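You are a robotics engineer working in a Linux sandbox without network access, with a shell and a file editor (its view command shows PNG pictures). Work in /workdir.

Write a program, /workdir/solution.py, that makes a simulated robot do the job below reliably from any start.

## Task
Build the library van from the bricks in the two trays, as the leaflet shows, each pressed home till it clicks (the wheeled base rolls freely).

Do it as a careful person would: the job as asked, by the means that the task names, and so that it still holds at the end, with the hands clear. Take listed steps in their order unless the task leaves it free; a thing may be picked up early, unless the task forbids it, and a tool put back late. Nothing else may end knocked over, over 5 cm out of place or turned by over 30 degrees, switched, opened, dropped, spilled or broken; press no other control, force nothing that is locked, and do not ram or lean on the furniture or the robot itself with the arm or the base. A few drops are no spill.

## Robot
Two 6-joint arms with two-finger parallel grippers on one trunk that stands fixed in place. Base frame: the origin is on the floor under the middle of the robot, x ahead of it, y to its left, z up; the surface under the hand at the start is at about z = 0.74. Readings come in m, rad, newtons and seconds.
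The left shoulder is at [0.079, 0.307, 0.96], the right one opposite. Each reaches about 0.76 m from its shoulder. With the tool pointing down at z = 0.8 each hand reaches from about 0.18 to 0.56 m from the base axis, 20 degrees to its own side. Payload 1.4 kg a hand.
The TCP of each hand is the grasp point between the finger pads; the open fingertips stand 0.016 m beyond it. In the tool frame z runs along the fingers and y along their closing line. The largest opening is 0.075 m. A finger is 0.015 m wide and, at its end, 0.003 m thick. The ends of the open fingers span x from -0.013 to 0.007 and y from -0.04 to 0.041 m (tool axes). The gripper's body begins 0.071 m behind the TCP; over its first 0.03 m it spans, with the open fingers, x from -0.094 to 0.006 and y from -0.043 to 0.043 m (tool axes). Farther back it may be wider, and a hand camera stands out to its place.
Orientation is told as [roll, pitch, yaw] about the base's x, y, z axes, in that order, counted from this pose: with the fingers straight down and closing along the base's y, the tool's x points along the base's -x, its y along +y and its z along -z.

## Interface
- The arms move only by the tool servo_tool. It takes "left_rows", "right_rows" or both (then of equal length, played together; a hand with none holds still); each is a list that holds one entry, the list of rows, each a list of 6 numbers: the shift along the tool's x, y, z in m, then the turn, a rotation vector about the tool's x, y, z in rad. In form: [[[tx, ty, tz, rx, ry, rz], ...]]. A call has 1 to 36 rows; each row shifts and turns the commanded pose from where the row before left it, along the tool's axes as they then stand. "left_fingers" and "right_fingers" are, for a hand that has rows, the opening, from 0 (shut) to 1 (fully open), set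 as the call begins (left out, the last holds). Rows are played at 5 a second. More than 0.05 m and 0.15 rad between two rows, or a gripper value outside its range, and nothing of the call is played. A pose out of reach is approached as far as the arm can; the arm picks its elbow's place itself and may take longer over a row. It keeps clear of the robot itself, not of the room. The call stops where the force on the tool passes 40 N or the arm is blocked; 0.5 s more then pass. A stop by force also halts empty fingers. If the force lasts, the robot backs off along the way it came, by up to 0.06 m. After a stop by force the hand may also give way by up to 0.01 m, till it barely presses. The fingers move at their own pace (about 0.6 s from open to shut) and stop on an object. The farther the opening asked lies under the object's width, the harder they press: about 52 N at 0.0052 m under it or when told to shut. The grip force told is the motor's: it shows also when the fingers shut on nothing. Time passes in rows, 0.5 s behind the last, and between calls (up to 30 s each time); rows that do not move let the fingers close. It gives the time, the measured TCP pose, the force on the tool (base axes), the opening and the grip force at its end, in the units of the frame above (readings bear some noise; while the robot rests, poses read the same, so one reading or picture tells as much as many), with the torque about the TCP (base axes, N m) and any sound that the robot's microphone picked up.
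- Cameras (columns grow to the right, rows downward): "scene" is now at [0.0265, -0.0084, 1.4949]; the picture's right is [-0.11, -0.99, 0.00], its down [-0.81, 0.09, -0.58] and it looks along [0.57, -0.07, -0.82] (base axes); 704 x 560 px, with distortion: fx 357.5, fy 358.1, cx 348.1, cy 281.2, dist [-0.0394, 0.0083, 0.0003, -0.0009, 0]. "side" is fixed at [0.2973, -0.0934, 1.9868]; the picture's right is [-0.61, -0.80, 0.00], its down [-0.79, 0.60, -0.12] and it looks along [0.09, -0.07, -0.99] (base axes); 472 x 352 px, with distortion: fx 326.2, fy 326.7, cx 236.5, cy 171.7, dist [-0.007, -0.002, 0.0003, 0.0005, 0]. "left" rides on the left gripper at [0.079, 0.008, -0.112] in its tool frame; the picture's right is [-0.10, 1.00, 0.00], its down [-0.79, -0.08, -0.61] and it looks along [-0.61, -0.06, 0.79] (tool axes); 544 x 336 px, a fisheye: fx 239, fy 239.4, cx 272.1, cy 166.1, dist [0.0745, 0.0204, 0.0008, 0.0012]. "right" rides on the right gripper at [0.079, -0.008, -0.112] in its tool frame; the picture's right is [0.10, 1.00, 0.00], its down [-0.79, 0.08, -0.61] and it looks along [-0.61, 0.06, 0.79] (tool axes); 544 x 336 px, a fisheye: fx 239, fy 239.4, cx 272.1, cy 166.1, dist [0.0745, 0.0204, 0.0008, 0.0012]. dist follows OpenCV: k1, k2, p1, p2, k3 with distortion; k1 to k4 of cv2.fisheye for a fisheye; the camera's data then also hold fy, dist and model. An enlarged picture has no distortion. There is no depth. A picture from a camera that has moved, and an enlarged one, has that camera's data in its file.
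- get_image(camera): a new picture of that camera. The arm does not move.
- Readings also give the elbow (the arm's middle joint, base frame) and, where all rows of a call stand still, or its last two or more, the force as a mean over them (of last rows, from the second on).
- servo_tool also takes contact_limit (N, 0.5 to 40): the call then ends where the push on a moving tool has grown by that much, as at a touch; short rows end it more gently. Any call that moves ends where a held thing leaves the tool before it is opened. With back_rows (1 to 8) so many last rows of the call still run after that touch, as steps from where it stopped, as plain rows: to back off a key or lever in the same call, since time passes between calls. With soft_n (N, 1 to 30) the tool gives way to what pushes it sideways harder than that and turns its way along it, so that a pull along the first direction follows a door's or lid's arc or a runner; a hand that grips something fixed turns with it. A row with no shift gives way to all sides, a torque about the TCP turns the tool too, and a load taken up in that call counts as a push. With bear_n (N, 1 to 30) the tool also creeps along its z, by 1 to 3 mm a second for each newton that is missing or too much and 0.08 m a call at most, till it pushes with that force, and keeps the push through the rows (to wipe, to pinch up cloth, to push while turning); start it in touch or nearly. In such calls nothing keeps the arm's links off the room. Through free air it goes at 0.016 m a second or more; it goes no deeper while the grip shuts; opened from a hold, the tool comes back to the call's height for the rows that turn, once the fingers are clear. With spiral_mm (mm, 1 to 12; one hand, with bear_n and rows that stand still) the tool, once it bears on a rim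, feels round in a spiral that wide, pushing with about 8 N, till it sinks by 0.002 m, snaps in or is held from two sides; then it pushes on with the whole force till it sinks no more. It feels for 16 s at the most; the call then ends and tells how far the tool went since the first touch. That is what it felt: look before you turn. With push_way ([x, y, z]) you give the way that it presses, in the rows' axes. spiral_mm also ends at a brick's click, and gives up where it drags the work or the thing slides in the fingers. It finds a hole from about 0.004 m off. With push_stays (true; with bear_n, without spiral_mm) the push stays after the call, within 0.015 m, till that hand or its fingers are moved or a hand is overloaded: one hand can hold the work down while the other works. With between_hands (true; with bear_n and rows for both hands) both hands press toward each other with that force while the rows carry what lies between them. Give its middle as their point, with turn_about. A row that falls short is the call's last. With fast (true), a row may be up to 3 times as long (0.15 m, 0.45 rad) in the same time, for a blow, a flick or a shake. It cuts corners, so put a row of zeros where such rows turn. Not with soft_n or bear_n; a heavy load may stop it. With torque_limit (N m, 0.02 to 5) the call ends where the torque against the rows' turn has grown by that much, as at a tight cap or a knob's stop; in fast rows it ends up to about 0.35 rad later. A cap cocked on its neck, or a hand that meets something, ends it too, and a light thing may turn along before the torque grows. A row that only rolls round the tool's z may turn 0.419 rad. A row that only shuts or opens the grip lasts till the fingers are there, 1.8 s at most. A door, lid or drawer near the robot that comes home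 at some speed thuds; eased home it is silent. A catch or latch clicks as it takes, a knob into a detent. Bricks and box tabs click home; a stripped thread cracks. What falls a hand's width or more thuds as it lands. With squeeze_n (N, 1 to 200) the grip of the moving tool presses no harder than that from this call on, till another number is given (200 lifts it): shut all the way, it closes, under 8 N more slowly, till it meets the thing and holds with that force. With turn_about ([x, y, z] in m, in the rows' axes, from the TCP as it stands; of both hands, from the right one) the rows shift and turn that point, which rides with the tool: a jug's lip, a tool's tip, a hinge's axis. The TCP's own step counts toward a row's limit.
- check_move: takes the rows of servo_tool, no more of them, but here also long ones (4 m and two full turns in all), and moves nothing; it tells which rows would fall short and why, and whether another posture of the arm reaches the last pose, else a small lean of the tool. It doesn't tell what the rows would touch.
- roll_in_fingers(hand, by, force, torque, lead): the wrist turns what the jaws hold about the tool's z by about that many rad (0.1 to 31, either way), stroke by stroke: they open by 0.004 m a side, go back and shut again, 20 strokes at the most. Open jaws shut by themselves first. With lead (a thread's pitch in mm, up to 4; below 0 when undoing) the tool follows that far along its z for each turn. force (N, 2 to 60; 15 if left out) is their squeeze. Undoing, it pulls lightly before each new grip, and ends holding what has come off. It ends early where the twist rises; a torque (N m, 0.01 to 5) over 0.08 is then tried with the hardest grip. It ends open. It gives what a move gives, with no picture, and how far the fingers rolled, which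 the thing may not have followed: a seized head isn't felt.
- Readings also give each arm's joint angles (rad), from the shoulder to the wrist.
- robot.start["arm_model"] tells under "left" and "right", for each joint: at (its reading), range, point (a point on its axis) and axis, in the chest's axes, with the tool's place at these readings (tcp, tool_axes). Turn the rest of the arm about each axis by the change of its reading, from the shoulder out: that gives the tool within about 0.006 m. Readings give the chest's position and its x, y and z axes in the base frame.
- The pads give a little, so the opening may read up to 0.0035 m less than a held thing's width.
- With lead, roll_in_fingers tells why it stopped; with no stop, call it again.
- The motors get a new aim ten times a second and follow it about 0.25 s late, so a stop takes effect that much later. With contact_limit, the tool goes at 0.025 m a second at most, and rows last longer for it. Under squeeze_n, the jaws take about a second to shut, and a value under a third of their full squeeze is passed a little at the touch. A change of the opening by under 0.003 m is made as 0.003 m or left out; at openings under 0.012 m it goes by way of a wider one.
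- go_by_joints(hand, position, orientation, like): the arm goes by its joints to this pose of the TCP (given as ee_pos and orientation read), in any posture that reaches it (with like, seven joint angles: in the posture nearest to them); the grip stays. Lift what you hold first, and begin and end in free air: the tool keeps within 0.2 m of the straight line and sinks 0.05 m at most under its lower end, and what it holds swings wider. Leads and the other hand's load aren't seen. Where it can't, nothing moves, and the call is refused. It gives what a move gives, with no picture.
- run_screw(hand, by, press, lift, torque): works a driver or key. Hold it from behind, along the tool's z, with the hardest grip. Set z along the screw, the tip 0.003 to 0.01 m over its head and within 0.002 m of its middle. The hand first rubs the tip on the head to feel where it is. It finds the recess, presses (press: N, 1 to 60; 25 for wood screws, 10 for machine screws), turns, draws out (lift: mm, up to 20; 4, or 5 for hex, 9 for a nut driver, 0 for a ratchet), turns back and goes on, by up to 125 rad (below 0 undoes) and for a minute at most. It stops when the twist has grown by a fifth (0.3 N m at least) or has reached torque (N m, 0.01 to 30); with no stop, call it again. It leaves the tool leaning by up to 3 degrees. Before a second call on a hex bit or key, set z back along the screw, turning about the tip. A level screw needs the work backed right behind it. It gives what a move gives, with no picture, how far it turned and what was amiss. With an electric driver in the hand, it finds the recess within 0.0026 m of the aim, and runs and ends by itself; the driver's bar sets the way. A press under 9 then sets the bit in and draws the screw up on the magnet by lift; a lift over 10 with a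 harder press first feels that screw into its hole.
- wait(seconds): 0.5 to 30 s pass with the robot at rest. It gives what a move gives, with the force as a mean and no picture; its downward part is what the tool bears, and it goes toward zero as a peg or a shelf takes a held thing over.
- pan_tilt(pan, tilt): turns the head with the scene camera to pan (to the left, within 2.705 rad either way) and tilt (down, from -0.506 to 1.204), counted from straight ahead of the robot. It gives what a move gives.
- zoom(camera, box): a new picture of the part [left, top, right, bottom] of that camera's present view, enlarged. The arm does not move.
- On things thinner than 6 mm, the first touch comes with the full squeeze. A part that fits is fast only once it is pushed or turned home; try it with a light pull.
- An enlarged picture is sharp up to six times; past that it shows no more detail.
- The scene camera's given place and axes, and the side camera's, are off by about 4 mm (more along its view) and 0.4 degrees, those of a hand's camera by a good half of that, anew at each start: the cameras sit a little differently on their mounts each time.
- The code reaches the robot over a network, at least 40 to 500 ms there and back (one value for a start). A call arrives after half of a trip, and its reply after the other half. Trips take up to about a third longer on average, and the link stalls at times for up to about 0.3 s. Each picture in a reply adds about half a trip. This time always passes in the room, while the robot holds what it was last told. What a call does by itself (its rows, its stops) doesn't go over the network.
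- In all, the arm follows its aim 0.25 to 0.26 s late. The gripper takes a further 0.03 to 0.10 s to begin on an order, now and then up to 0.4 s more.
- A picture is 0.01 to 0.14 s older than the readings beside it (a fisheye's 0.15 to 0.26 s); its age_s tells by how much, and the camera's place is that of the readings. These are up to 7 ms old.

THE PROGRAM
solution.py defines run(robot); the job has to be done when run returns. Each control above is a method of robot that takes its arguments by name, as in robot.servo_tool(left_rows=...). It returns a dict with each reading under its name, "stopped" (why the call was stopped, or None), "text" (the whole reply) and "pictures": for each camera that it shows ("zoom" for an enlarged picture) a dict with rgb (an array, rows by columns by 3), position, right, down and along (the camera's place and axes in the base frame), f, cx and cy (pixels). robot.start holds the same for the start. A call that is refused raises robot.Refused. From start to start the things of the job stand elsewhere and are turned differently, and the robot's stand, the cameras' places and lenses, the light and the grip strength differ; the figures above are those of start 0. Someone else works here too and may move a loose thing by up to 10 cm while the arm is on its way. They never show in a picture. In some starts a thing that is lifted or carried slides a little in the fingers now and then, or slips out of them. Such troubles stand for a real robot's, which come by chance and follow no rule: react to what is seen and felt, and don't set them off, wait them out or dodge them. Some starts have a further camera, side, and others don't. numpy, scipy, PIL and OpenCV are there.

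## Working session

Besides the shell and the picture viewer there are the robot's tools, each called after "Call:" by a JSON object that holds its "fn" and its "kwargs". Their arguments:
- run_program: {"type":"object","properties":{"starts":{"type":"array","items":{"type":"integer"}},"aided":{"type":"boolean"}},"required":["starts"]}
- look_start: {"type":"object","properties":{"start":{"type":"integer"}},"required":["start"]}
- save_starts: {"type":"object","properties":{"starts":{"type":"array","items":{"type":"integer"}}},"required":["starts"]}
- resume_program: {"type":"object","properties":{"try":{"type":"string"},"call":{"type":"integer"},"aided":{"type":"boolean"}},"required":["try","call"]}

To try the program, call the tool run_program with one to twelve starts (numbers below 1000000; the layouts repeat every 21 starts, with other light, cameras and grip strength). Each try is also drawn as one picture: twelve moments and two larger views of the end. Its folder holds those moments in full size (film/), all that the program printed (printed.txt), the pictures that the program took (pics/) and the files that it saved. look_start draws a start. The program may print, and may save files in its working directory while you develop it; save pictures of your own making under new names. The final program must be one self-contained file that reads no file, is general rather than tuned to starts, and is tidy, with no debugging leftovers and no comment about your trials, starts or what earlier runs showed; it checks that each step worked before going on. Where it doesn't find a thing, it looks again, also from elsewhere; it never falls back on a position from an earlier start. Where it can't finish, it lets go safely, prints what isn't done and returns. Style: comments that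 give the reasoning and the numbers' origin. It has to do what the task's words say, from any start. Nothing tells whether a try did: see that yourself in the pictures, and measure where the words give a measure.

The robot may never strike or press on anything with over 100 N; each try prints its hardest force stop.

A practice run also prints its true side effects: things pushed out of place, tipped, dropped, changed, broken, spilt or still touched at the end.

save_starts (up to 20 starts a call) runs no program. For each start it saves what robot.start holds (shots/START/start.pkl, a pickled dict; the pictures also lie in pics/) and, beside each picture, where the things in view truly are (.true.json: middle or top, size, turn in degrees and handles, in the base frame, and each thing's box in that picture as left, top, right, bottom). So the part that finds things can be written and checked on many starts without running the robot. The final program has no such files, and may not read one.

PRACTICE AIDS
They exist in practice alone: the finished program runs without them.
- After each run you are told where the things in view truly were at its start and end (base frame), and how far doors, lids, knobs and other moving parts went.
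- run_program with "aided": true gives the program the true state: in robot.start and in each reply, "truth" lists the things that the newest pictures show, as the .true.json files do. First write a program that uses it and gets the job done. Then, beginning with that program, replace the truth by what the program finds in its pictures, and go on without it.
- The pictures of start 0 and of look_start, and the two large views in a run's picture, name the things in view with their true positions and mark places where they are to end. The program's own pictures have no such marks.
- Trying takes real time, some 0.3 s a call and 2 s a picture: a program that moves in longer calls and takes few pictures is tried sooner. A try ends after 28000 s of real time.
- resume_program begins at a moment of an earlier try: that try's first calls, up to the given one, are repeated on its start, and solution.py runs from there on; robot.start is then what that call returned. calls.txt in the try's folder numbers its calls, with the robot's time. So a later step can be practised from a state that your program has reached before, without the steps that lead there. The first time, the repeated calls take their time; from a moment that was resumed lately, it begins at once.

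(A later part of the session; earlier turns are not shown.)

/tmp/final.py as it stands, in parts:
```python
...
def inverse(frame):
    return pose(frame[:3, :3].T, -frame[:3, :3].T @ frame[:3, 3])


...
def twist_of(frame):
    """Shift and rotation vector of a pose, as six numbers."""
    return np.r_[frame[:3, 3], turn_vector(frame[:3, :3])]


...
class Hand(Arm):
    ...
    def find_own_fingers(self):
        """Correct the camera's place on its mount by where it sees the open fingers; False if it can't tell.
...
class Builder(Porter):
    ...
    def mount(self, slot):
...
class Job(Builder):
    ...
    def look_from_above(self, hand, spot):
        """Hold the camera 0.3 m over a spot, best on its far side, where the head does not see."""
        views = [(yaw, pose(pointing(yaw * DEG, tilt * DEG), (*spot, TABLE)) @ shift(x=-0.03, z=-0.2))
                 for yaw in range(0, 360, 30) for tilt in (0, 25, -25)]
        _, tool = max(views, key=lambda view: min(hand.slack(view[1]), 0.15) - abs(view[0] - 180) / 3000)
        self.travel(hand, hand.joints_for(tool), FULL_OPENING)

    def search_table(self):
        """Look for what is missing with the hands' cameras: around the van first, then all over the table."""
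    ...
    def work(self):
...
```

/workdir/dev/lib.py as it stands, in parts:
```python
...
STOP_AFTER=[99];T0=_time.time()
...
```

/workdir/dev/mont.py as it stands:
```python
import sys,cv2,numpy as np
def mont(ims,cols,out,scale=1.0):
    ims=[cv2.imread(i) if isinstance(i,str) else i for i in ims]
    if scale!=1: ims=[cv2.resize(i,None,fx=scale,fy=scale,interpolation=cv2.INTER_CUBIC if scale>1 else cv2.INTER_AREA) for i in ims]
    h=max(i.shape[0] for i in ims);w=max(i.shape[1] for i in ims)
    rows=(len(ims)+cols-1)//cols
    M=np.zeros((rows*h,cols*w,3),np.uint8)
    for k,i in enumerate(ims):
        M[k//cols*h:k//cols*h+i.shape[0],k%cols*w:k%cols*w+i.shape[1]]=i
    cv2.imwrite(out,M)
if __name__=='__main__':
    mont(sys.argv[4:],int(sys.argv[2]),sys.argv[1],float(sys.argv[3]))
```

Call:
{"fn": "run_program", "kwargs": {"starts": [0,1,2,4,7,13], "aided": true}}

```text
start 0: the program ran to its end; ended at 15 s after 7 calls; force stops 0; side effects: none; picture: runs/036_start0/film.png
truly, at the start (base frame, m): black wheeled base middle [0.611, -0.098, 0.758], turned 94.0 degrees; teal two-by-four brick middle [0.582, -0.46, 0.758], turned 59.0 degrees; teal two-by-four brick middle [0.58, -0.373, 0.758], turned -9.0 degrees; teal two-by-four brick middle [0.625, 0.245, 0.758], turned -83.0 degrees; teal two-by-four sloped brick middle [0.401, -0.141, 0.752], turned 25.0 degrees; red one-by-two brick middle [0.523, 0.302, 0.758], turned -158.0 degrees; yellow one-by-two brick middle [0.516, 0.121, 0.758], turned 61.0 degrees; blue one-by-two brick middle [0.63, 0.037, 0.752], turned -172.0 degrees; green one-by-two brick middle [0.489, -0.436, 0.758], turned 102.0 degrees; purple one-by-two brick middle [0.352, -0.217, 0.752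], turned -141.0 degrees; orange one-by-two brick middle [0.387, 0.195, 0.758], turned -40.0 degrees; white one-by-two window frame middle [0.425, 0.003, 0.761], turned 48.0 degrees; white one-by-two window frame middle [0.364, -0.58, 0.761], turned 34.0 degrees; white one-by-four window frame middle [0.526, -0.212, 0.761], turned 90.0 degrees; white one-by-four window frame middle [0.33, -0.471, 0.761], turned -45.0 degrees; teal two-by-four building plate middle [0.393, 0.423, 0.745], turned 144.0 degrees
truly, at the end (base frame, m): black wheeled base middle [0.611, -0.098, 0.758], turned 94.0 degrees; teal two-by-four brick middle [0.582, -0.46, 0.758], turned 59.0 degrees; teal two-by-four brick middle [0.58, -0.373, 0.758], turned -9.0 degrees; teal two-by-four brick middle [0.625, 0.245, 0.758], turned -83.0 degrees; teal two-by-four sloped brick middle [0.401, -0.141, 0.752], turned 25.0 degrees; red one-by-two brick middle [0.523, 0.302, 0.758], turned -158.0 degrees; yellow one-by-two brick middle [0.516, 0.121, 0.758], turned 61.0 degrees; blue one-by-two brick middle [0.63, 0.037, 0.752], turned -172.0 degrees; green one-by-two brick middle [0.489, -0.436, 0.758], turned 102.0 degrees; purple one-by-two brick middle [0.352, -0.217, 0.752], turned -141.0 degrees; orange one-by-two brick middle [0.387, 0.195, 0.758], turned -40.0 degrees; white one-by-two window frame middle [0.425, 0.003, 0.761], turned 48.0 degrees; white one-by-two window frame middle [0.364, -0.58, 0.761], turned 34.0 degrees; white one-by-four window frame middle [0.526, -0.212, 0.761], turned 90.0 degrees; white one-by-four window frame middle [0.33, -0.471, 0.761], turned -45.0 degrees; teal two-by-four building plate middle [0.393, 0.423, 0.745], turned 144.0 degrees

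start 1: the program ran to its end; ended at 14 s after 7 calls; force stops 0; side effects: none; picture: runs/036_start1/film.png
truly, at the start (base frame, m): black wheeled base middle [0.48, -0.037, 0.758], turned 158.0 degrees; teal two-by-four brick middle [0.669, -0.353, 0.758], turned 177.0 degrees; teal two-by-four brick middle [0.476, -0.413, 0.758], turned 104.0 degrees; teal two-by-four brick middle [0.644, -0.049, 0.752], turned -73.0 degrees; teal two-by-four sloped brick middle [0.352, -0.147, 0.752], turned -48.0 degrees; red one-by-two brick middle [0.576, 0.06, 0.752], turned 20.0 degrees; yellow one-by-two brick middle [0.703, 0.364, 0.752], turned -130.0 degrees; blue one-by-two brick middle [0.592, 0.158, 0.758], turned 80.0 degrees; green one-by-two brick middle [0.641, -0.188, 0.752], turned -40.0 degrees; purple one-by-two brick middle [0.623, -0.421, 0.758], turned -64.0 degrees; orange one-by-two brick middle [0.366, 0.073, 0.752], turned 24.0 degrees; white one-by-two window frame middle [0.33, -0.334, 0.761], turned 108.0 degrees; white one-by-two window frame middle [0.337, -0.384, 0.761], turned -118.0 degrees; white one-by-four window frame middle [0.331, -0.242, 0.761], turned -89.0 degrees; white one-by-four window frame middle [0.437, -0.149, 0.761], turned 14.0 degrees; teal two-by-four building plate middle [0.549, 0.309, 0.751], turned -7.0 degrees
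truly, at the end (base frame, m): black wheeled base middle [0.48, -0.037, 0.758], turned 158.0 degrees; teal two-by-four brick middle [0.669, -0.353, 0.758], turned 177.0 degrees; teal two-by-four brick middle [0.476, -0.413, 0.758], turned 104.0 degrees; teal two-by-four brick middle [0.644, -0.049, 0.752], turned -73.0 degrees; teal two-by-four sloped brick middle [0.352, -0.147, 0.752], turned -48.0 degrees; red one-by-two brick middle [0.576, 0.06, 0.752], turned 20.0 degrees; yellow one-by-two brick middle [0.703, 0.364, 0.752], turned -130.0 degrees; blue one-by-two brick middle [0.592, 0.158, 0.758], turned 80.0 degrees; green one-by-two brick middle [0.641, -0.188, 0.752], turned -40.0 degrees; purple one-by-two brick middle [0.623, -0.421, 0.758], turned -64.0 degrees; orange one-by-two brick middle [0.366, 0.073, 0.752], turned 24.0 degrees; white one-by-two window frame middle [0.33, -0.334, 0.761], turned 108.0 degrees; white one-by-two window frame middle [0.337, -0.384, 0.761], turned -118.0 degrees; white one-by-four window frame middle [0.331, -0.242, 0.761], turned -89.0 degrees; white one-by-four window frame middle [0.437, -0.149, 0.761], turned 14.0 degrees; teal two-by-four building plate middle [0.549, 0.309, 0.751], turned -7.0 degrees

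start 2: the program ran to its end; ended at 16 s after 7 calls; force stops 0; side effects: none; picture: runs/036_start2/film.png
truly, at the start (base frame, m): black wheeled base middle [0.463, 0.006, 0.758], turned -157.0 degrees; teal two-by-four brick middle [0.54, -0.123, 0.752], turned -123.0 degrees; teal two-by-four brick middle [0.298, -0.518, 0.752], turned 3.0 degrees; teal two-by-four brick middle [0.653, -0.009, 0.752], turned 72.0 degrees; teal two-by-four sloped brick middle [0.315, -0.09, 0.752], turned 2.0 degrees; red one-by-two brick middle [0.459, 0.25, 0.758], turned -22.0 degrees; yellow one-by-two brick middle [0.49, 0.477, 0.752], turned 81.0 degrees; blue one-by-two brick middle [0.435, 0.325, 0.758], turned -174.0 degrees; green one-by-two brick middle [0.436, -0.458, 0.752], turned -101.0 degrees; purple one-by-two brick middle [0.58, -0.036, 0.752], turned 76.0 degrees; orange one-by-two brick middle [0.333, 0.201, 0.758], turned -31.0 degrees; white one-by-two window frame middle [0.43, -0.092, 0.761], turned 16.0 degrees; white one-by-two window frame middle [0.324, -0.471, 0.761], turned 151.0 degrees; white one-by-four window frame middle [0.554, -0.286, 0.767], turned -86.0 degrees; white one-by-four window frame middle [0.386, -0.289, 0.767], turned 96.0 degrees; teal two-by-four building plate middle [0.581, 0.369, 0.751], turned 81.0 degrees
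truly, at the end (base frame, m): black wheeled base middle [0.463, 0.006, 0.758], turned -157.0 degrees; teal two-by-four brick middle [0.54, -0.123, 0.752], turned -123.0 degrees; teal two-by-four brick middle [0.298, -0.518, 0.752], turned 3.0 degrees; teal two-by-four brick middle [0.653, -0.009, 0.752], turned 72.0 degrees; teal two-by-four sloped brick middle [0.315, -0.09, 0.752], turned 2.0 degrees; red one-by-two brick middle [0.459, 0.25, 0.758], turned -22.0 degrees; yellow one-by-two brick middle [0.49, 0.477, 0.752], turned 81.0 degrees; blue one-by-two brick middle [0.435, 0.325, 0.758], turned -174.0 degrees; green one-by-two brick middle [0.436, -0.458, 0.752], turned -101.0 degrees; purple one-by-two brick middle [0.58, -0.036, 0.752], turned 76.0 degrees; orange one-by-two brick middle [0.333, 0.201, 0.758], turned -31.0 degrees; white one-by-two window frame middle [0.43, -0.092, 0.761], turned 16.0 degrees; white one-by-two window frame middle [0.324, -0.471, 0.761], turned 151.0 degrees; white one-by-four window frame middle [0.554, -0.286, 0.767], turned -86.0 degrees; white one-by-four window frame middle [0.386, -0.289, 0.767], turned 96.0 degrees; teal two-by-four building plate middle [0.581, 0.369, 0.751], turned 81.0 degrees

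start 4: the program ran to its end; ended at 13 s after 7 calls; force stops 0; side effects: none; picture: runs/036_start4/film.png
truly, at the start (base frame, m): black wheeled base middle [0.548, -0.062, 0.758], turned 174.0 degrees; teal two-by-four brick middle [0.602, -0.461, 0.758], turned 32.0 degrees; teal two-by-four brick middle [0.564, -0.173, 0.752], turned 98.0 degrees; teal two-by-four brick middle [0.288, 0.106, 0.752], turned -153.0 degrees; teal two-by-four sloped brick middle [0.295, -0.425, 0.752], turned -170.0 degrees; red one-by-two brick middle [0.543, 0.444, 0.752], turned -97.0 degrees; yellow one-by-two brick middle [0.609, 0.309, 0.758], turned 178.0 degrees; blue one-by-two brick middle [0.502, 0.18, 0.758], turned -134.0 degrees; green one-by-two brick middle [0.418, -0.148, 0.752], turned -51.0 degrees; purple one-by-two brick middle [0.452, -0.441, 0.758], turned -59.0 degrees; orange one-by-two brick middle [0.635, 0.272, 0.758], turned -83.0 degrees; white one-by-two window frame middle [0.499, -0.182, 0.761], turned 59.0 degrees; white one-by-two window frame middle [0.261, -0.309, 0.761], turned 30.0 degrees; white one-by-four window frame middle [0.573, -0.334, 0.767], turned -8.0 degrees; white one-by-four window frame middle [0.605, -0.286, 0.767], turned -162.0 degrees; teal two-by-four building plate middle [0.367, 0.475, 0.745], turned 154.0 degrees
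truly, at the end (base frame, m): black wheeled base middle [0.548, -0.062, 0.758], turned 174.0 degrees; teal two-by-four brick middle [0.602, -0.461, 0.758], turned 32.0 degrees; teal two-by-four brick middle [0.564, -0.173, 0.752], turned 98.0 degrees; teal two-by-four brick middle [0.288, 0.106, 0.752], turned -153.0 degrees; teal two-by-four sloped brick middle [0.295, -0.425, 0.752], turned -170.0 degrees; red one-by-two brick middle [0.543, 0.444, 0.752], turned -97.0 degrees; yellow one-by-two brick middle [0.609, 0.309, 0.758], turned 178.0 degrees; blue one-by-two brick middle [0.502, 0.18, 0.758], turned -134.0 degrees; green one-by-two brick middle [0.418, -0.148, 0.752], turned -51.0 degrees; purple one-by-two brick middle [0.452, -0.441, 0.758], turned -59.0 degrees; orange one-by-two brick middle [0.635, 0.272, 0.758], turned -83.0 degrees; white one-by-two window frame middle [0.499, -0.182, 0.761], turned 59.0 degrees; white one-by-two window frame middle [0.261, -0.309, 0.761], turned 30.0 degrees; white one-by-four window frame middle [0.573, -0.334, 0.767], turned -8.0 degrees; white one-by-four window frame middle [0.605, -0.286, 0.767], turned -162.0 degrees; teal two-by-four building plate middle [0.367, 0.475, 0.745], turned 154.0 degrees

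start 7: the program ran to its end; ended at 13 s after 7 calls; force stops 0; side effects: none; picture: runs/036_start7/film.png
truly, at the start (base frame, m): black wheeled base middle [0.509, -0.059, 0.758], turned -57.0 degrees; teal two-by-four brick middle [0.452, -0.501, 0.758], turned -104.0 degrees; teal two-by-four brick middle [0.485, -0.335, 0.758], turned 157.0 degrees; teal two-by-four brick middle [0.379, 0.197, 0.758], turned 134.0 degrees; teal two-by-four sloped brick middle [0.611, -0.315, 0.758], turned -132.0 degrees; red one-by-two brick middle [0.353, 0.418, 0.752], turned 105.0 degrees; yellow one-by-two brick middle [0.585, 0.076, 0.758], turned -4.0 degrees; blue one-by-two brick middle [0.267, 0.121, 0.752], turned 112.0 degrees; green one-by-two brick middle [0.301, -0.558, 0.752], turned -15.0 degrees; purple one-by-two brick middle [0.36, -0.249, 0.752], turned 156.0 degrees; orange one-by-two brick middle [0.382, 0.082, 0.758], turned 179.0 degrees; white one-by-two window frame middle [0.302, -0.314, 0.761], turned -136.0 degrees; white one-by-two window frame middle [0.287, -0.398, 0.761], turned -117.0 degrees; white one-by-four window frame middle [0.541, -0.336, 0.767], turned 92.0 degrees; white one-by-four window frame middle [0.449, -0.185, 0.761], turned -32.0 degrees; teal two-by-four building plate middle [0.271, 0.377, 0.745], turned 83.0 degrees
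truly, at the end (base frame, m): black wheeled base middle [0.509, -0.059, 0.758], turned -57.0 degrees; teal two-by-four brick middle [0.452, -0.501, 0.758], turned -104.0 degrees; teal two-by-four brick middle [0.485, -0.335, 0.758], turned 157.0 degrees; teal two-by-four brick middle [0.379, 0.197, 0.758], turned 134.0 degrees; teal two-by-four sloped brick middle [0.611, -0.315, 0.758], turned -132.0 degrees; red one-by-two brick middle [0.353, 0.418, 0.752], turned 105.0 degrees; yellow one-by-two brick middle [0.585, 0.076, 0.758], turned -4.0 degrees; blue one-by-two brick middle [0.267, 0.121, 0.752], turned 112.0 degrees; green one-by-two brick middle [0.301, -0.558, 0.752], turned -15.0 degrees; purple one-by-two brick middle [0.36, -0.249, 0.752], turned 156.0 degrees; orange one-by-two brick middle [0.382, 0.082, 0.758], turned 179.0 degrees; white one-by-two window frame middle [0.302, -0.314, 0.761], turned -136.0 degrees; white one-by-two window frame middle [0.287, -0.398, 0.761], turned -117.0 degrees; white one-by-four window frame middle [0.541, -0.336, 0.767], turned 92.0 degrees; white one-by-four window frame middle [0.449, -0.185, 0.761], turned -32.0 degrees; teal two-by-four building plate middle [0.271, 0.377, 0.745], turned 83.0 degrees

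start 13: the program ran to its end; ended at 13 s after 7 calls; force stops 0; side effects: none; picture: runs/036_start13/film.png
truly, at the start (base frame, m): black wheeled base middle [0.485, -0.04, 0.758], turned 132.0 degrees; teal two-by-four brick middle [0.359, -0.564, 0.752], turned -157.0 degrees; teal two-by-four brick middle [0.369, -0.426, 0.758], turned -104.0 degrees; teal two-by-four brick middle [0.337, -0.059, 0.752], turned 37.0 degrees; teal two-by-four sloped brick middle [0.482, -0.176, 0.752], turned 46.0 degrees; red one-by-two brick middle [0.501, 0.189, 0.758], turned 96.0 degrees; yellow one-by-two brick middle [0.41, 0.24, 0.758], turned -33.0 degrees; blue one-by-two brick middle [0.372, 0.033, 0.752], turned -56.0 degrees; green one-by-two brick middle [0.556, -0.303, 0.758], turned -35.0 degrees; purple one-by-two brick middle [0.429, -0.477, 0.758], turned -8.0 degrees; orange one-by-two brick middle [0.292, 0.072, 0.752], turned 13.0 degrees; white one-by-two window frame middle [0.289, 0.034, 0.761], turned 2.0 degrees; white one-by-two window frame middle [0.438, -0.325, 0.767], turned 25.0 degrees; white one-by-four window frame middle [0.514, -0.363, 0.767], turned 27.0 degrees; white one-by-four window frame middle [0.365, -0.135, 0.761], turned -134.0 degrees; teal two-by-four building plate middle [0.377, 0.426, 0.745], turned 77.0 degrees
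truly, at the end (base frame, m): black wheeled base middle [0.485, -0.04, 0.758], turned 132.0 degrees; teal two-by-four brick middle [0.359, -0.564, 0.752], turned -157.0 degrees; teal two-by-four brick middle [0.369, -0.426, 0.758], turned -104.0 degrees; teal two-by-four brick middle [0.337, -0.059, 0.752], turned 37.0 degrees; teal two-by-four sloped brick middle [0.482, -0.176, 0.752], turned 46.0 degrees; red one-by-two brick middle [0.501, 0.189, 0.758], turned 96.0 degrees; yellow one-by-two brick middle [0.41, 0.24, 0.758], turned -33.0 degrees; blue one-by-two brick middle [0.372, 0.033, 0.752], turned -56.0 degrees; green one-by-two brick middle [0.556, -0.303, 0.758], turned -35.0 degrees; purple one-by-two brick middle [0.429, -0.477, 0.758], turned -8.0 degrees; orange one-by-two brick middle [0.292, 0.072, 0.752], turned 13.0 degrees; white one-by-two window frame middle [0.289, 0.034, 0.761], turned 2.0 degrees; white one-by-two window frame middle [0.438, -0.325, 0.767], turned 25.0 degrees; white one-by-four window frame middle [0.514, -0.363, 0.767], turned 27.0 degrees; white one-by-four window frame middle [0.365, -0.135, 0.761], turned -134.0 degrees; teal two-by-four building plate middle [0.377, 0.426, 0.745], turned 77.0 degrees
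```

```bash
cd /workdir && python dev/build.py && python - <<'EOF'
import cv2,glob,numpy as np
ims=[cv2.resize(cv2.imread(f),(660,660),interpolation=cv2.INTER_AREA) for f in sorted(glob.glob('runs/036_*/leaflet_scene.png'))]
print([cv2.imread(f).shape for f in sorted(glob.glob('runs/036_*/leaflet_scene.png'))])
cv2.imwrite('/tmp/m.png',np.vstack([np.hstack(ims[:3]),np.hstack(ims[3:])]))
EOF
```

```text
/workdir/solution.py 2629 lines
[(563, 704, 3), (563, 704, 3), (563, 704, 3), (563, 704, 3), (563, 704, 3), (563, 704, 3)]
```

View /tmp/m.png

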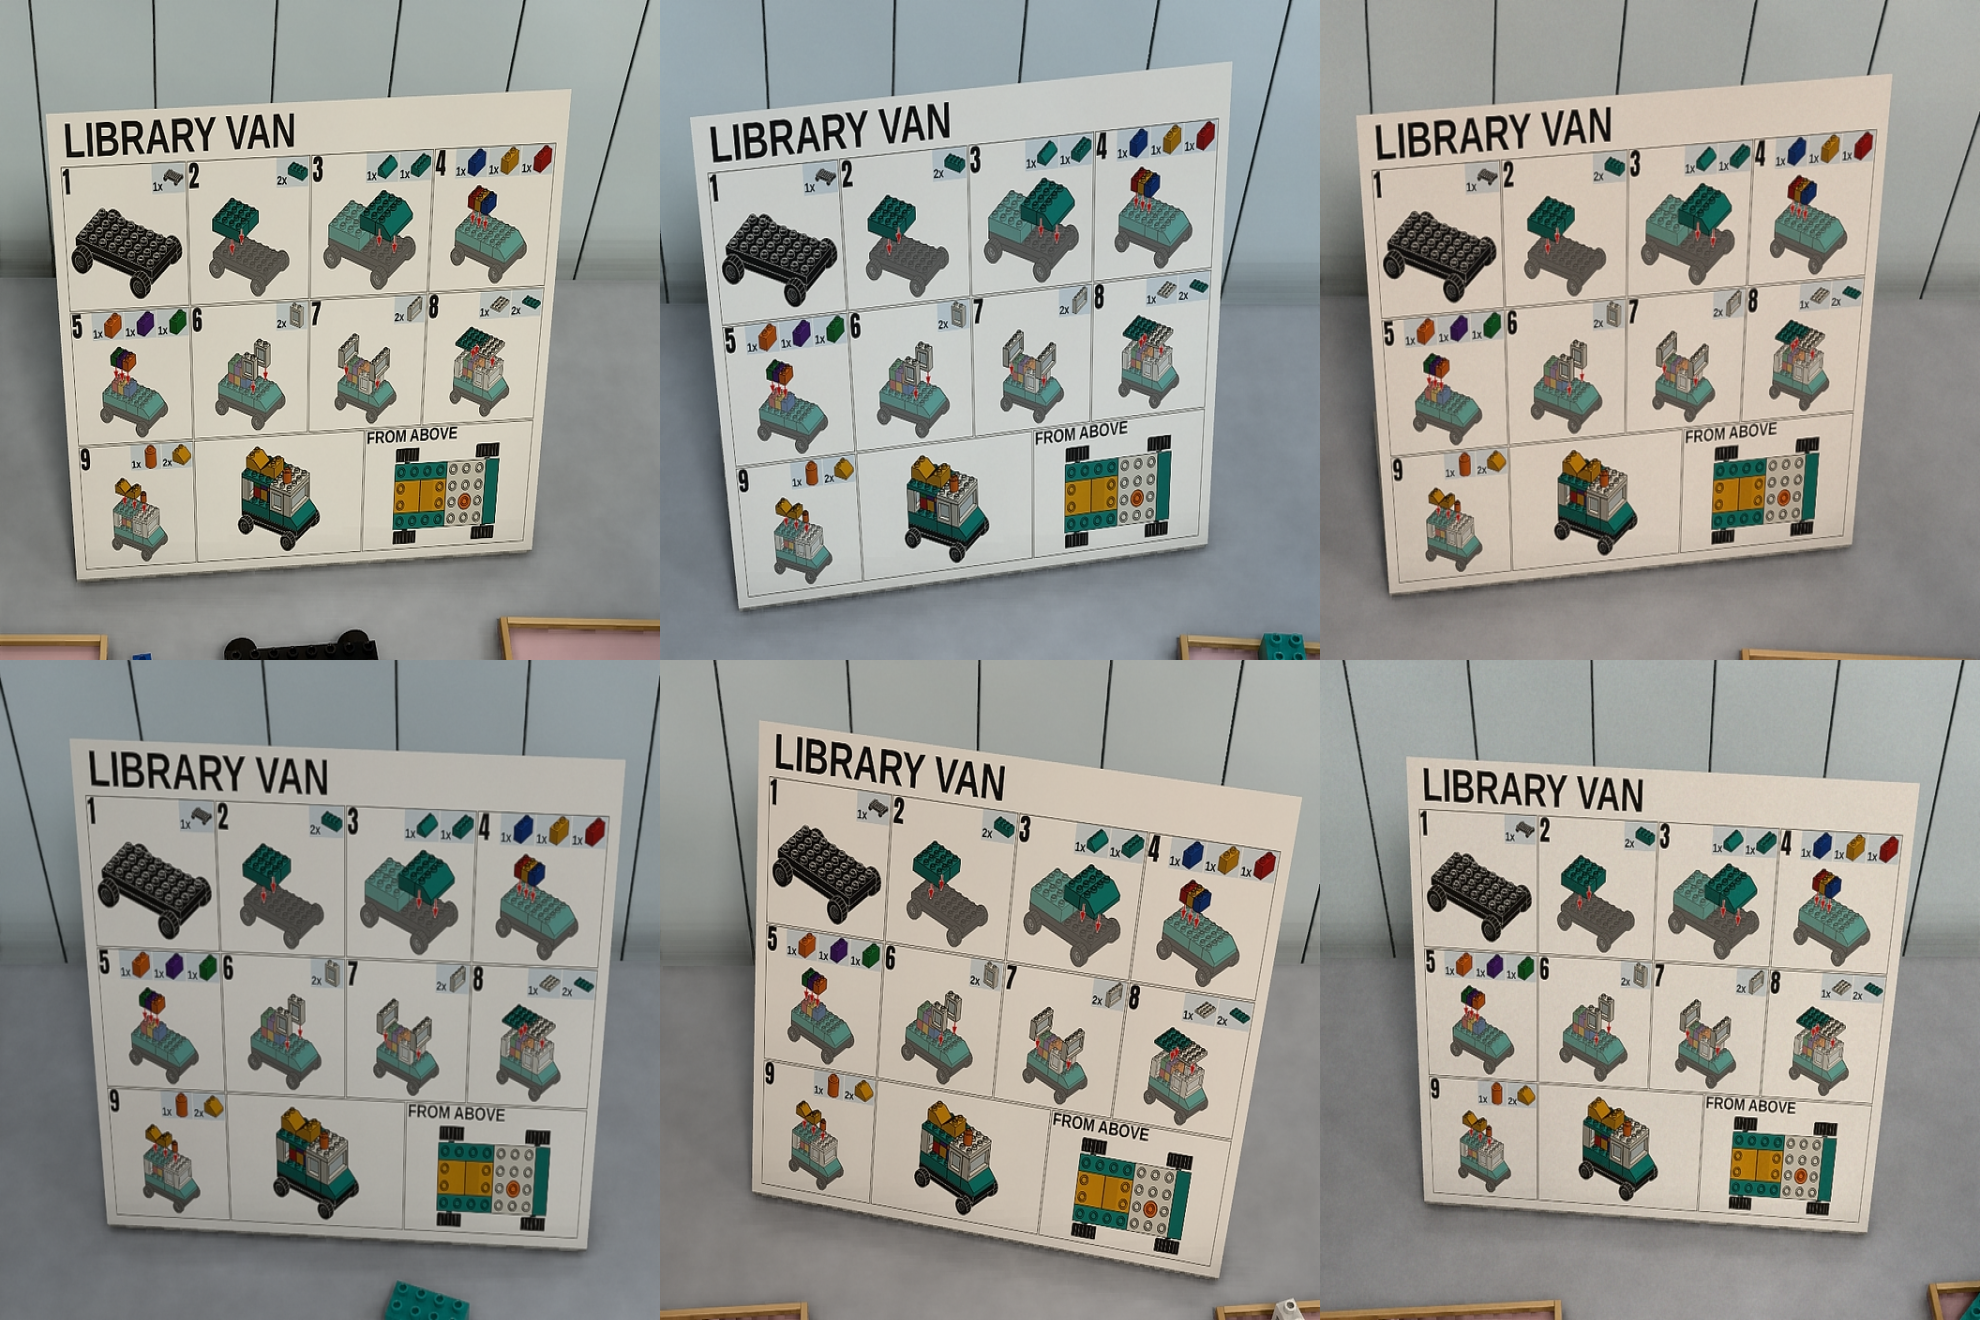

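```bash
cd /workdir && grep -h TROUBLE runs/02[5-9]_*/notes.txt runs/03[0-25]_*/notes.txt | sed 's/^[0-9]* TROUBLE what=//; s/the [a-z]* [a-z]* [0-9]x[0-9]/PART/' | cut -c1-80 | sort | uniq -c | sort -rn; grep -l "not in the fingers\|leaves the tool\|left the\|slipped" runs/*/notes.txt; cat dev/lib.py dev/spy.py dev/gox.py
```

```text
     29 PART is not where it was
     18 the black base is not where it was
     14 PART has to be taken in another way
      9 PART lies otherwise than was thought
      8 the van is not to be seen
      6 no orange round 1x1 is to be seen
      5 the black base cannot be moved out of the way
      5 PART does not find its studs
      4 there is no room to set PART down
      4 the left arm does not reach that far
      3 PART or the van is not where it was
      2 the right hand does not get to PART
      2 the right arm was stopped: stopped in row 7 (right hand): the held thing left th
      2 the right arm does not reach that far
      2 the left arm was stopped: stopped in row 9 (left hand): the force on the tool pa
      2 the left arm was stopped: stopped in row 6 (left hand): the held thing left the 
      2 the left arm was stopped: stopped in row 6 (left hand): the force on the tool pa
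      2 the left arm was stopped: stopped in row 4 (left hand): the force on the tool pa
      2 the black base does not sit in the fingers as it should
      1 the right hand does not get to the black base
      1 the right arm was stopped: stopped in row 6 (right hand): the force on the tool 
      1 the left arm was stopped: stopped in row 7 (left hand): the force on the tool pa
      1 the left arm was stopped: stopped in row 10 (left hand): the force on the tool p
      1 the fingertips did not bear on PART at (2.5, 0)
      1 the fingers missed PART
      1 the black base is not in the fingers
      1 PART has slid too far in the fingers
      1 PART does not sit in the fingers as it should
runs/031_start69/notes.txt
runs/032_start84/notes.txt
runs/032_start90/notes.txt
runs/032_start91/notes.txt
import glob as _g
for _f in sorted(_g.glob('/workdir/src/*.py')): exec(compile(open(_f).read(),_f,'exec'))
np.set_printoptions(precision=3,suppress=True,linewidth=170)
import os as _os
_N=[0];SPY=[None];VERBOSE=[True]
def _ts(T):
    t=twist_of(T);return '['+' '.join('%.1f'%v for v in np.r_[t[:3]*1e3,t[3:]/DEG])+']'
def note(tag,picture=None,shapes=(),screens=None,keep=None,**k):
    n=SPY[0].n if SPY[0] else 0
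    if keep is not None:
        with open('keep.pkl','ab') as o: _pk.dump(dict(n=n,tag=tag,keep=keep,k=k,camera=picture.camera,frames=[f for _,f in shapes]),o)
    def f(v):
        if isinstance(v,np.ndarray): return _ts(v) if v.shape==(4,4) else '['+' '.join('%.3g'%x for x in v.ravel())+']'
        return '%.3g'%v if isinstance(v,float) else str(v)
    with open('notes.txt','a') as o: print(n,tag,*[f'{a}={f(v)}' for a,v in k.items()],file=o)
    if picture is not None:
        _os.makedirs('fits',exist_ok=True);im=picture.rgb[:,:,::-1].copy()
        for i,(shape,frame) in enumerate(shapes):
            e=visible_edges(picture,shape,frame,screens[i] if isinstance(screens,list) else screens)
            for u in picture.project(apply(frame,e[:,:3]))[0]:
                if abs(u).max()<5000: cv2.circle(im,(int(u[0]*16),int(u[1]*16)),12,[(0,0,255),(255,0,255),(255,100,0)][i%3],-1,cv2.LINE_AA,4)
        for c,w in(((255,255,255),3),((0,0,0),1)): cv2.putText(im,f'{n} {tag}',(4,16),0,.55,c,w,cv2.LINE_AA)
        _N[0]+=1;cv2.imwrite(f'fits/{n:04d}.jpg',im,[cv2.IMWRITE_JPEG_QUALITY,80])
import pickle as _pk,time as _time
STOP_AFTER=[99];T0=_time.time()
class Enough(Exception): pass
_SLOTS=[s for st in LEAFLET for s in st]
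def checkpoint(job):
    n=SPY[0].n;_os.makedirs('ck',exist_ok=True)
    idx=lambda p: None if p is None else job.parts.index(p)
    S=dict(hands=[{k:v for k,v in h.__dict__.items() if k not in('robot','held','sounds','link')} for h in job.hands],held=[idx(h.held) for h in job.hands],
        parts=job.parts,van=idx(job.van),furniture=job.furniture,mounted=[_SLOTS.index(s) for s in job.mounted],site=job.site,builder=job.builder and job.hands.index(job.builder),n=n,
        rest={k:v for k,v in job.__dict__.items() if k not in('robot','hands','parts','van','furniture','mounted','site','builder','failures')})
    _pk.dump(S,open(f'ck/{n:04d}.pkl','wb'));note('ck',real=int(_time.time()-T0),cpu=int(_time.process_time()),mounted=len(job.mounted))
    if len(job.mounted)>=STOP_AFTER[0]: raise Enough()
def restore(robot,path,start):
    S=_pk.load(open(path,'rb'));robot.start=_pk.load(open(f'/workdir/shots/{start%21}/start.pkl','rb'))
    job=Job(robot);job.parts=S['parts'];job.van=job.parts[S['van']];job.furniture=S['furniture'];job.mounted=[_SLOTS[i] for i in S['mounted']];job.site=S['site']
    for h,d,i in zip(job.hands,S['hands'],S['held']): d.pop('link',0);h.__dict__.update(d);h.held=None if i is None else job.parts[i]
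    for p in job.parts: p.shape=SHAPES[p.kind]
    for s in job.mounted: job.van.shape=job.van.shape.joined(SHAPES[s.kind],s.frame)
    job.builder=None if S['builder'] is None else job.hands[S['builder']];job.__dict__.update(S['rest']);robot.n=S['n']
    if 'checked' not in S['rest']: job.sounds=[];job.checked=len(job.mounted)
    for h in job.hands: h.sounds=job.sounds
    return job
"""dev only: logs every call and reply"""
import pickle,time,numpy as np
class Spy:
    def __init__(s,robot):
        s._r=robot;s.start=robot.start;s.Refused=robot.Refused;s.log=[];s._f=open('log.pkl','ab');s.n=0
        s._put(('start',{},s._strip(robot.start)))
    def _strip(s,r):
        o={k:v for k,v in r.items() if k!='pictures'}
        o['pictures']={c:{k:v for k,v in p.items() if k!='rgb'} for c,p in r.get('pictures',{}).items()}
        return o
    def _put(s,x): pickle.dump(x,s._f);s._f.flush()
    def note(s,tag,**k): s._put(('note',tag,k))
    def __getattr__(s,name):
        f=getattr(s._r,name)
        def g(**k):
            s.n+=1
            r=f(**k);s.last=r;s._put((name,k,s._strip(r)));return r
        return g
def load(d):
    o=[]
    with open(d+'/log.pkl','rb') as f:
        while 1:
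            try:o.append(pickle.load(f))
            except EOFError:return o
import sys
# usage: gox.py module try call
m,t,c=sys.argv[1:4]
open('/workdir/solution.py','w').write(f'''import os;os.environ["OMP_NUM_THREADS"]=os.environ["OPENBLAS_NUM_THREADS"]="1"
import sys; sys.path.insert(0,'/workdir/dev')
from lib import *
from spy import Spy
import {m}
def run(robot):
    cv2.setNumThreads(1)
    robot=Spy(robot);SPY[0]=robot
    {m}.go(restore(robot,'/workdir/runs/{t}/ck/{int(c):04d}.pkl',{t.split('start')[1]}))
''')
```

```bash
cd /workdir && grep " ck " runs/035_start144/notes.txt | head -40 | tr '\n' ';'; cat > dev/x2.py <<'EOF'
from lib import *
def go(job):
    # finger calibration from over the table
    for hand in job.hands:
        before=hand.mount.copy()
        job.look_from_above(hand,(0.45,hand.link.points[0,1]))
        ok=hand.find_own_fingers()
        print(hand.name,'fingers',ok,twist_of(inverse(before)@hand.mount)*[1e3,1e3,1e3,57,57,57])
        hand.mount=before
    old=[p for p in job.parts if p is not job.van]
    hidden=[p for i,p in enumerate(old) if i%2==0 or p.kind=='brick 2x4']
    job.parts=[p for p in job.parts if p not in hidden]
    job.search_table()
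    for p in hidden:
        same=[q for q in job.parts if str(q)==str(p)]
        q=min(same,key=lambda q:np.linalg.norm(q.middle-p.middle),default=None)
        print(p,p.middle,'->',None if q is None else ((q.middle-p.middle)*1e3,q.rest,round(q.evidence)))
    STOP_AFTER[0]=len(job.mounted)+2
    try: job.work()
    except Enough: pass
EOF
ls shots | tr '\n' ' '
```

```text
0 ck real=0 cpu=0 mounted=0;34 ck real=217 cpu=35 mounted=0;50 ck real=258 cpu=40 mounted=0;69 ck real=309 cpu=49 mounted=0;114 ck real=418 cpu=60 mounted=1;134 ck real=464 cpu=64 mounted=1;179 ck real=558 cpu=71 mounted=2;198 ck real=596 cpu=74 mounted=2;245 ck real=701 cpu=84 mounted=3;287 ck real=791 cpu=92 mounted=4;305 ck real=832 cpu=98 mounted=4;360 ck real=962 cpu=111 mounted=5;402 ck real=1074 cpu=122 mounted=6;450 ck real=1220 cpu=139 mounted=7;469 ck real=1278 cpu=146 mounted=7;520 ck real=1454 cpu=167 mounted=8;535 ck real=1501 cpu=173 mounted=8;582 ck real=1654 cpu=191 mounted=9;624 ck real=1801 cpu=207 mounted=10;642 ck real=1850 cpu=213 mounted=10;679 ck real=1991 cpu=230 mounted=11;693 ck real=2038 cpu=237 mounted=11;703 ck real=2075 cpu=241 mounted=11;737 ck real=2196 cpu=257 mounted=12;779 ck real=2378 cpu=283 mounted=13;794 ck real=2418 cpu=288 mounted=13;843 ck real=2652 cpu=322 mounted=14;880 ck real=2851 cpu=350 mounted=15;889 ck real=2880 cpu=355 mounted=15;922 ck real=2968 cpu=374 mounted=15;964 ck real=3115 cpu=387 mounted=16;1001 ck real=3257 cpu=401 mounted=17;1048 ck real=3445 cpu=420 mounted=18;1064 ck real=3483 cpu=426 mounted=18;1098 ck real=3578 cpu=438 mounted=19;1101 ck real=3590 cpu=441 mounted=19;1131 ck real=3702 cpu=454 mounted=20;0 1 10 11 12 13 14 15 16 17 18 19 2 3 4 5 6 7 8 9 
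```

```bash
cd /workdir && python dev/gox.py x2 035_start144 114
```

```text
(no output)
```

Call:
{"fn": "resume_program", "kwargs": {"try": "035_start144", "call": 114}}

```text
start 144: the program ran to its end; ended at 881 s after 223 calls; force stops 0; side effects: none; picture: runs/037_start144/film.png
truly, at the start (base frame, m): black wheeled base middle [0.504, 0.009, 0.758], turned -73.0 degrees; teal two-by-four brick middle [0.477, -0.391, 0.758], turned -175.0 degrees; teal two-by-four brick middle [0.373, -0.088, 0.752], turned -139.0 degrees; teal two-by-four brick middle [0.4, 0.046, 0.752], turned -68.0 degrees; teal two-by-four sloped brick middle [0.285, -0.014, 0.752], turned -99.0 degrees; red one-by-two brick middle [0.619, 0.04, 0.752], turned 91.0 degrees; yellow one-by-two brick middle [0.333, 0.365, 0.758], turned -56.0 degrees; blue one-by-two brick middle [0.377, 0.155, 0.752], turned -127.0 degrees; green one-by-two brick middle [0.555, -0.336, 0.758], turned -135.0 degrees; purple one-by-two brick middle [0.425, -0.264, 0.758], turned -150.0 degrees; orange one-by-two brick middle [0.368, 0.255, 0.758], turned 17.0 degrees; white one-by-two window frame middle [0.656, -0.01, 0.761], turned 64.0 degrees; white one-by-two window frame middle [0.548, -0.4, 0.767], turned 87.0 degrees; white one-by-four window frame middle [0.565, -0.207, 0.767], turned -6.0 degrees; white one-by-four window frame middle [0.379, -0.03, 0.761], turned -1.0 degrees; teal two-by-four building plate middle [0.646, 0.542, 0.745], turned 147.0 degrees
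truly, at the end (base frame, m): black wheeled base middle [0.355, 0.117, 0.758], turned -121.0 degrees; teal two-by-four brick middle [0.363, 0.131, 0.784], turned -31.0 degrees; teal two-by-four brick middle [0.352, 0.081, 0.784], turned -121.0 degrees; teal two-by-four brick middle [0.325, 0.098, 0.784], turned 59.0 degrees; teal two-by-four sloped brick middle [0.285, -0.014, 0.752], turned -99.0 degrees; red one-by-two brick middle [0.619, 0.04, 0.752], turned 91.0 degrees; yellow one-by-two brick middle [0.333, 0.365, 0.758], turned -56.0 degrees; blue one-by-two brick middle [0.384, 0.314, 0.758], turned -105.0 degrees; green one-by-two brick middle [0.555, -0.336, 0.758], turned -135.0 degrees; purple one-by-two brick middle [0.425, -0.264, 0.758], turned -150.0 degrees; orange one-by-two brick middle [0.368, 0.255, 0.758], turned 17.0 degrees; white one-by-two window frame middle [0.656, -0.01, 0.761], turned 64.0 degrees; white one-by-two window frame middle [0.548, -0.4, 0.767], turned 87.0 degrees; white one-by-four window frame middle [0.565, -0.207, 0.767], turned -6.0 degrees; white one-by-four window frame middle [0.379, -0.03, 0.761], turned -1.0 degrees; teal two-by-four building plate middle [0.646, 0.542, 0.745], turned 147.0 degrees
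left fingers True [-0.011 -0.152  0.171  0.005 -0.003  0.018]
right fingers True [ 0.021  0.096  0.044  0.003 -0.001 -0.003]
teal brick 2x4 [ 0.378 -0.086  0.752] -> (array([-10.956,  -6.489,  20.772]), 4, 11)
teal brick 2x4 [ 0.482 -0.391  0.758] -> (array([-21.141,  -3.203,  -2.586]), 0, 48)
teal plate 2x4 [0.653 0.548 0.745] -> (array([-4.021, -1.088,  2.292]), 0, 204)
yellow slope 2x2 [0.346 0.43  0.758] -> (array([ 1.698, -1.84 ,  0.052]), 0, 91)
blue brick 1x2 [0.386 0.315 0.757] -> (array([6.796, 8.137, 4.893]), 3, 9)
orange round 1x1 [0.615 0.126 0.752] -> (array([ 1.618,  1.919, -0.383]), 0, 38)
purple brick 1x2 [ 0.43  -0.263  0.758] -> None
white plate 3x4 [0.452 0.376 0.751] -> (array([-8.013, -9.755,  1.498]), 0, 19)
white window 1x4 [ 0.384 -0.028  0.761] -> (array([ 2.846, -0.19 ,  1.134]), 0, 78)
white window 1x2 [ 0.554 -0.399  0.767] -> (array([109.428, 391.243,  -6.008]), 0, 57)
Starting the step anew: the fingers have met something on their way to the white window 1x2.
```

```bash
cd /workdir && grep -v "land at\|measure" runs/037_start144/notes.txt | cut -c1-250 | head -80; python dev/mont.py /tmp/m.png 4 0.9 $(grep SEARCH runs/037_start144/notes.txt | head -8| awk '{printf "runs/037_start144/fits/%04d.jpg ", $1}')
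```

```text
114 travel hand=left route=1 room=26
116 fingers hand=left score=0.41 miss=[-0.0 0.0 -0.2 0.0 -0.0 -0.0]
116 travel hand=left route=1 room=26
117 travel hand=right route=1 room=26
119 fingers hand=right score=0.399 miss=[0.1 -0.0 0.0 -0.0 -0.0 0.0]
119 travel hand=right route=1 room=26
120 travel hand=left route=1 room=26
122 SEARCH missing=['teal brick 2x4', 'blue brick 1x2', 'purple brick 1x2', 'teal plate 2x4', 'white plate 3x4', 'yellow slope 2x2', 'orange round 1x1']
122 travel hand=left route=1 room=26
124 SEARCH missing=['teal brick 2x4', 'blue brick 1x2', 'purple brick 1x2', 'teal plate 2x4', 'white plate 3x4', 'yellow slope 2x2', 'orange round 1x1']
124 travel hand=left route=1 room=26
126 SEARCH missing=['teal brick 2x4', 'blue brick 1x2', 'purple brick 1x2', 'teal plate 2x4', 'white plate 3x4', 'yellow slope 2x2']
126 travel hand=left route=1 room=26
129 SEARCH missing=['teal brick 2x4', 'purple brick 1x2', 'teal plate 2x4']
129 travel hand=left route=1 room=26
131 SEARCH missing=['teal brick 2x4', 'purple brick 1x2']
131 travel hand=left route=1 room=26
132 travel hand=right route=1 room=26
134 locate hand=right part=black base score=0.455 miss=[30.3 14.1 14.2 -1.3 -6.0 1.2]
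135 SEARCH missing=['teal brick 2x4', 'purple brick 1x2']
135 travel hand=right route=1 room=26
137 locate hand=right part=black base score=0.442 miss=[-4.6 3.0 -4.5 0.1 0.4 0.4]
138 SEARCH missing=['teal brick 2x4', 'purple brick 1x2']
138 travel hand=right route=1 room=26
140 SEARCH missing=['teal brick 2x4', 'purple brick 1x2']
140 travel hand=right route=1 room=26
143 SEARCH missing=['purple brick 1x2']
143 travel hand=right route=1 room=26
145 SEARCH missing=['purple brick 1x2']
145 ck real=260 cpu=41 mounted=1
145 PICK hand=left part=white window 1x2 cost=0 reach=0.391
145 travel hand=right route=1 room=26
146 travel hand=left route=1 room=25.4
148 locate hand=left part=white window 1x2 score=0.277 miss=[4.9 1.7 -6.9 0.3 0.1 0.0]
150 locate hand=left part=white window 1x2 score=0.266 miss=[0.8 -0.3 -2.1 0.1 -0.0 0.3]
150   above miss=[-4.2 -1.0 -26.9 0.4 0.0 -0.1] room=2.59
152 locate hand=left part=white window 1x2 score=0.229 miss=[2.6 0.3 1.2 -0.0 0.0 -0.1]
153 locate hand=left part=white window 1x2 score=0.442 miss=[0.2 16.1 -24.3 0.1 -0.1 0.7]
153   above miss=[-23.4 -17.4 -25.8 1.1 -0.2 -0.4] room=2.59
155 locate hand=left part=white window 1x2 score=0.369 miss=[-2.4 -0.3 -0.9 -0.2 0.1 -0.4]
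155   above miss=[-0.8 1.6 -22.8 -0.6 -0.1 0.2] room=2.59
156   at grip miss=[3.7 0.8 -18.5 -0.4 1.5 0.2] force=[-1.3 0.8 8.8]
157   at grip miss=[11.5 0.3 -17.7 -0.4 4.1 0.2] force=[-3.3 1.5 18.2]
157 TROUBLE what=the fingers have met something on their way to the white window 1x2
157 ck real=287 cpu=48 mounted=1
159 travel hand=left route=1 room=12.9
169 SURVEY missing=[] lying=[]
169 PICK hand=right part=teal brick 2x4 cost=0 reach=0.383
169 travel hand=left route=1 room=26
170 travel hand=right route=1 room=22.4
172 locate hand=right part=teal brick 2x4 score=0.649 miss=[-17.5 8.0 -0.2 -0.0 0.0 -0.2]
174 locate hand=right part=teal brick 2x4 score=0.607 miss=[-0.1 1.5 0.4 0.1 0.0 0.0]
174   above miss=[-2.9 0.1 -25.9 0.3 -0.0 0.2] room=5.7
176 locate hand=right part=teal brick 2x4 score=0.614 miss=[0.8 0.0 0.7 -0.0 -0.1 -0.1]
176   above miss=[-1.1 -1.0 -25.7 -0.1 -0.2 0.2] room=5.7
177   at grip miss=[-0.6 -0.8 -1.0 -0.1 -0.2 0.1] force=[-1.3 -0.5 0.2]
178   shut miss=[-0.6 -0.8 -1.0 -0.1 -0.2 0.1] force=[-1.3 -0.9 0.2] opening=0.0626
180 hold score=0.555 miss=[0.0 0.3 -1.1 -0.3 0.2 0.2] opening=0.0626 hold=[0.0 0.0 27.2 -127.2 -127.2 0.2]
180 PUT hand=right part=teal brick 2x4 at=[446.0 45.0 740.0 0.0 0.0 30.0]
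180 travel hand=right route=2 room=19.4
182 hold score=0.544 miss=[0.0 0.0 0.1 0.0 -0.0 0.0] opening=0.0626 hold=[0.3 0.0 28.3 -127.4 -127.0 -0.4]
183   down miss=[1.1 1.8 1.9 -0.3 0.1 -0.1] force=[-3.7 -2.4 -0.2]
186 locate hand=right part=teal brick 2x4 score=0.631 miss=[1.0 -0.5 -4.5 -0.3 0.2 -0.7]
186 ck real=355 cpu=71 mounted=1
186 PICK hand=left part=teal brick 2x4 cost=0.317 reach=0.463
186 travel hand=right route=1 room=24.9
187 travel hand=left route=1 room=26
189 locate hand=left part=teal brick 2x4 score=0.695 miss=[15.6 0.7 -0.5 0.1 0.3 1.6]
191 locate hand=left part=teal brick 2x4 score=0.651 miss=[-0.9 -1.4 0.7 -0.1 -0.0 -0.4]
191   above miss=[0.6 3.8 -25.8 0.1 -0.0 -0.4] room=5.7
193 locate hand=left part=teal brick 2x4 score=0.647 miss=[-0.6 0.2 -0.5 0.1 0.1 0.0]
193   above miss=[0.1 2.7 -26.5 -0.1 -0.0 -0.1] room=5.7
195 locate hand=left part=teal brick 2x4 score=0.652 miss=[-0.0 0.1 0.0 0.0 0.0 -0.0]
195   above miss=[2.0 -0.5 -25.2 0.2 -0.1 0.2] room=5.7
197 locate hand=left part=teal brick 2x4 score=0.648 miss=[-0.1 -0.2 0.3 -0.0 -0.0 -0.0]
197   above miss=[-0.7 0.8 -26.9 0.1 -0.4 0.1] room=5.7
198   at grip miss=[-2.9 2.2 -1.9 -0.0 -0.6 0.1] force=[1.2 -1.4 -0.1]
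199   shut miss=[-2.9 2.2 -1.9 -0.0 -0.6 0.1] force=[-3 2 0] opening=0.0626
201 hold score=0.604 miss=[0.2 -0.1 -0.2 -0.1 -0.0 -0.1] opening=0.0626 hold=[0.0 0.0 28.1 -127.0 -127.0 0.7]
201 MOUNT slot=teal brick 2x4 at (-2, -1)
```

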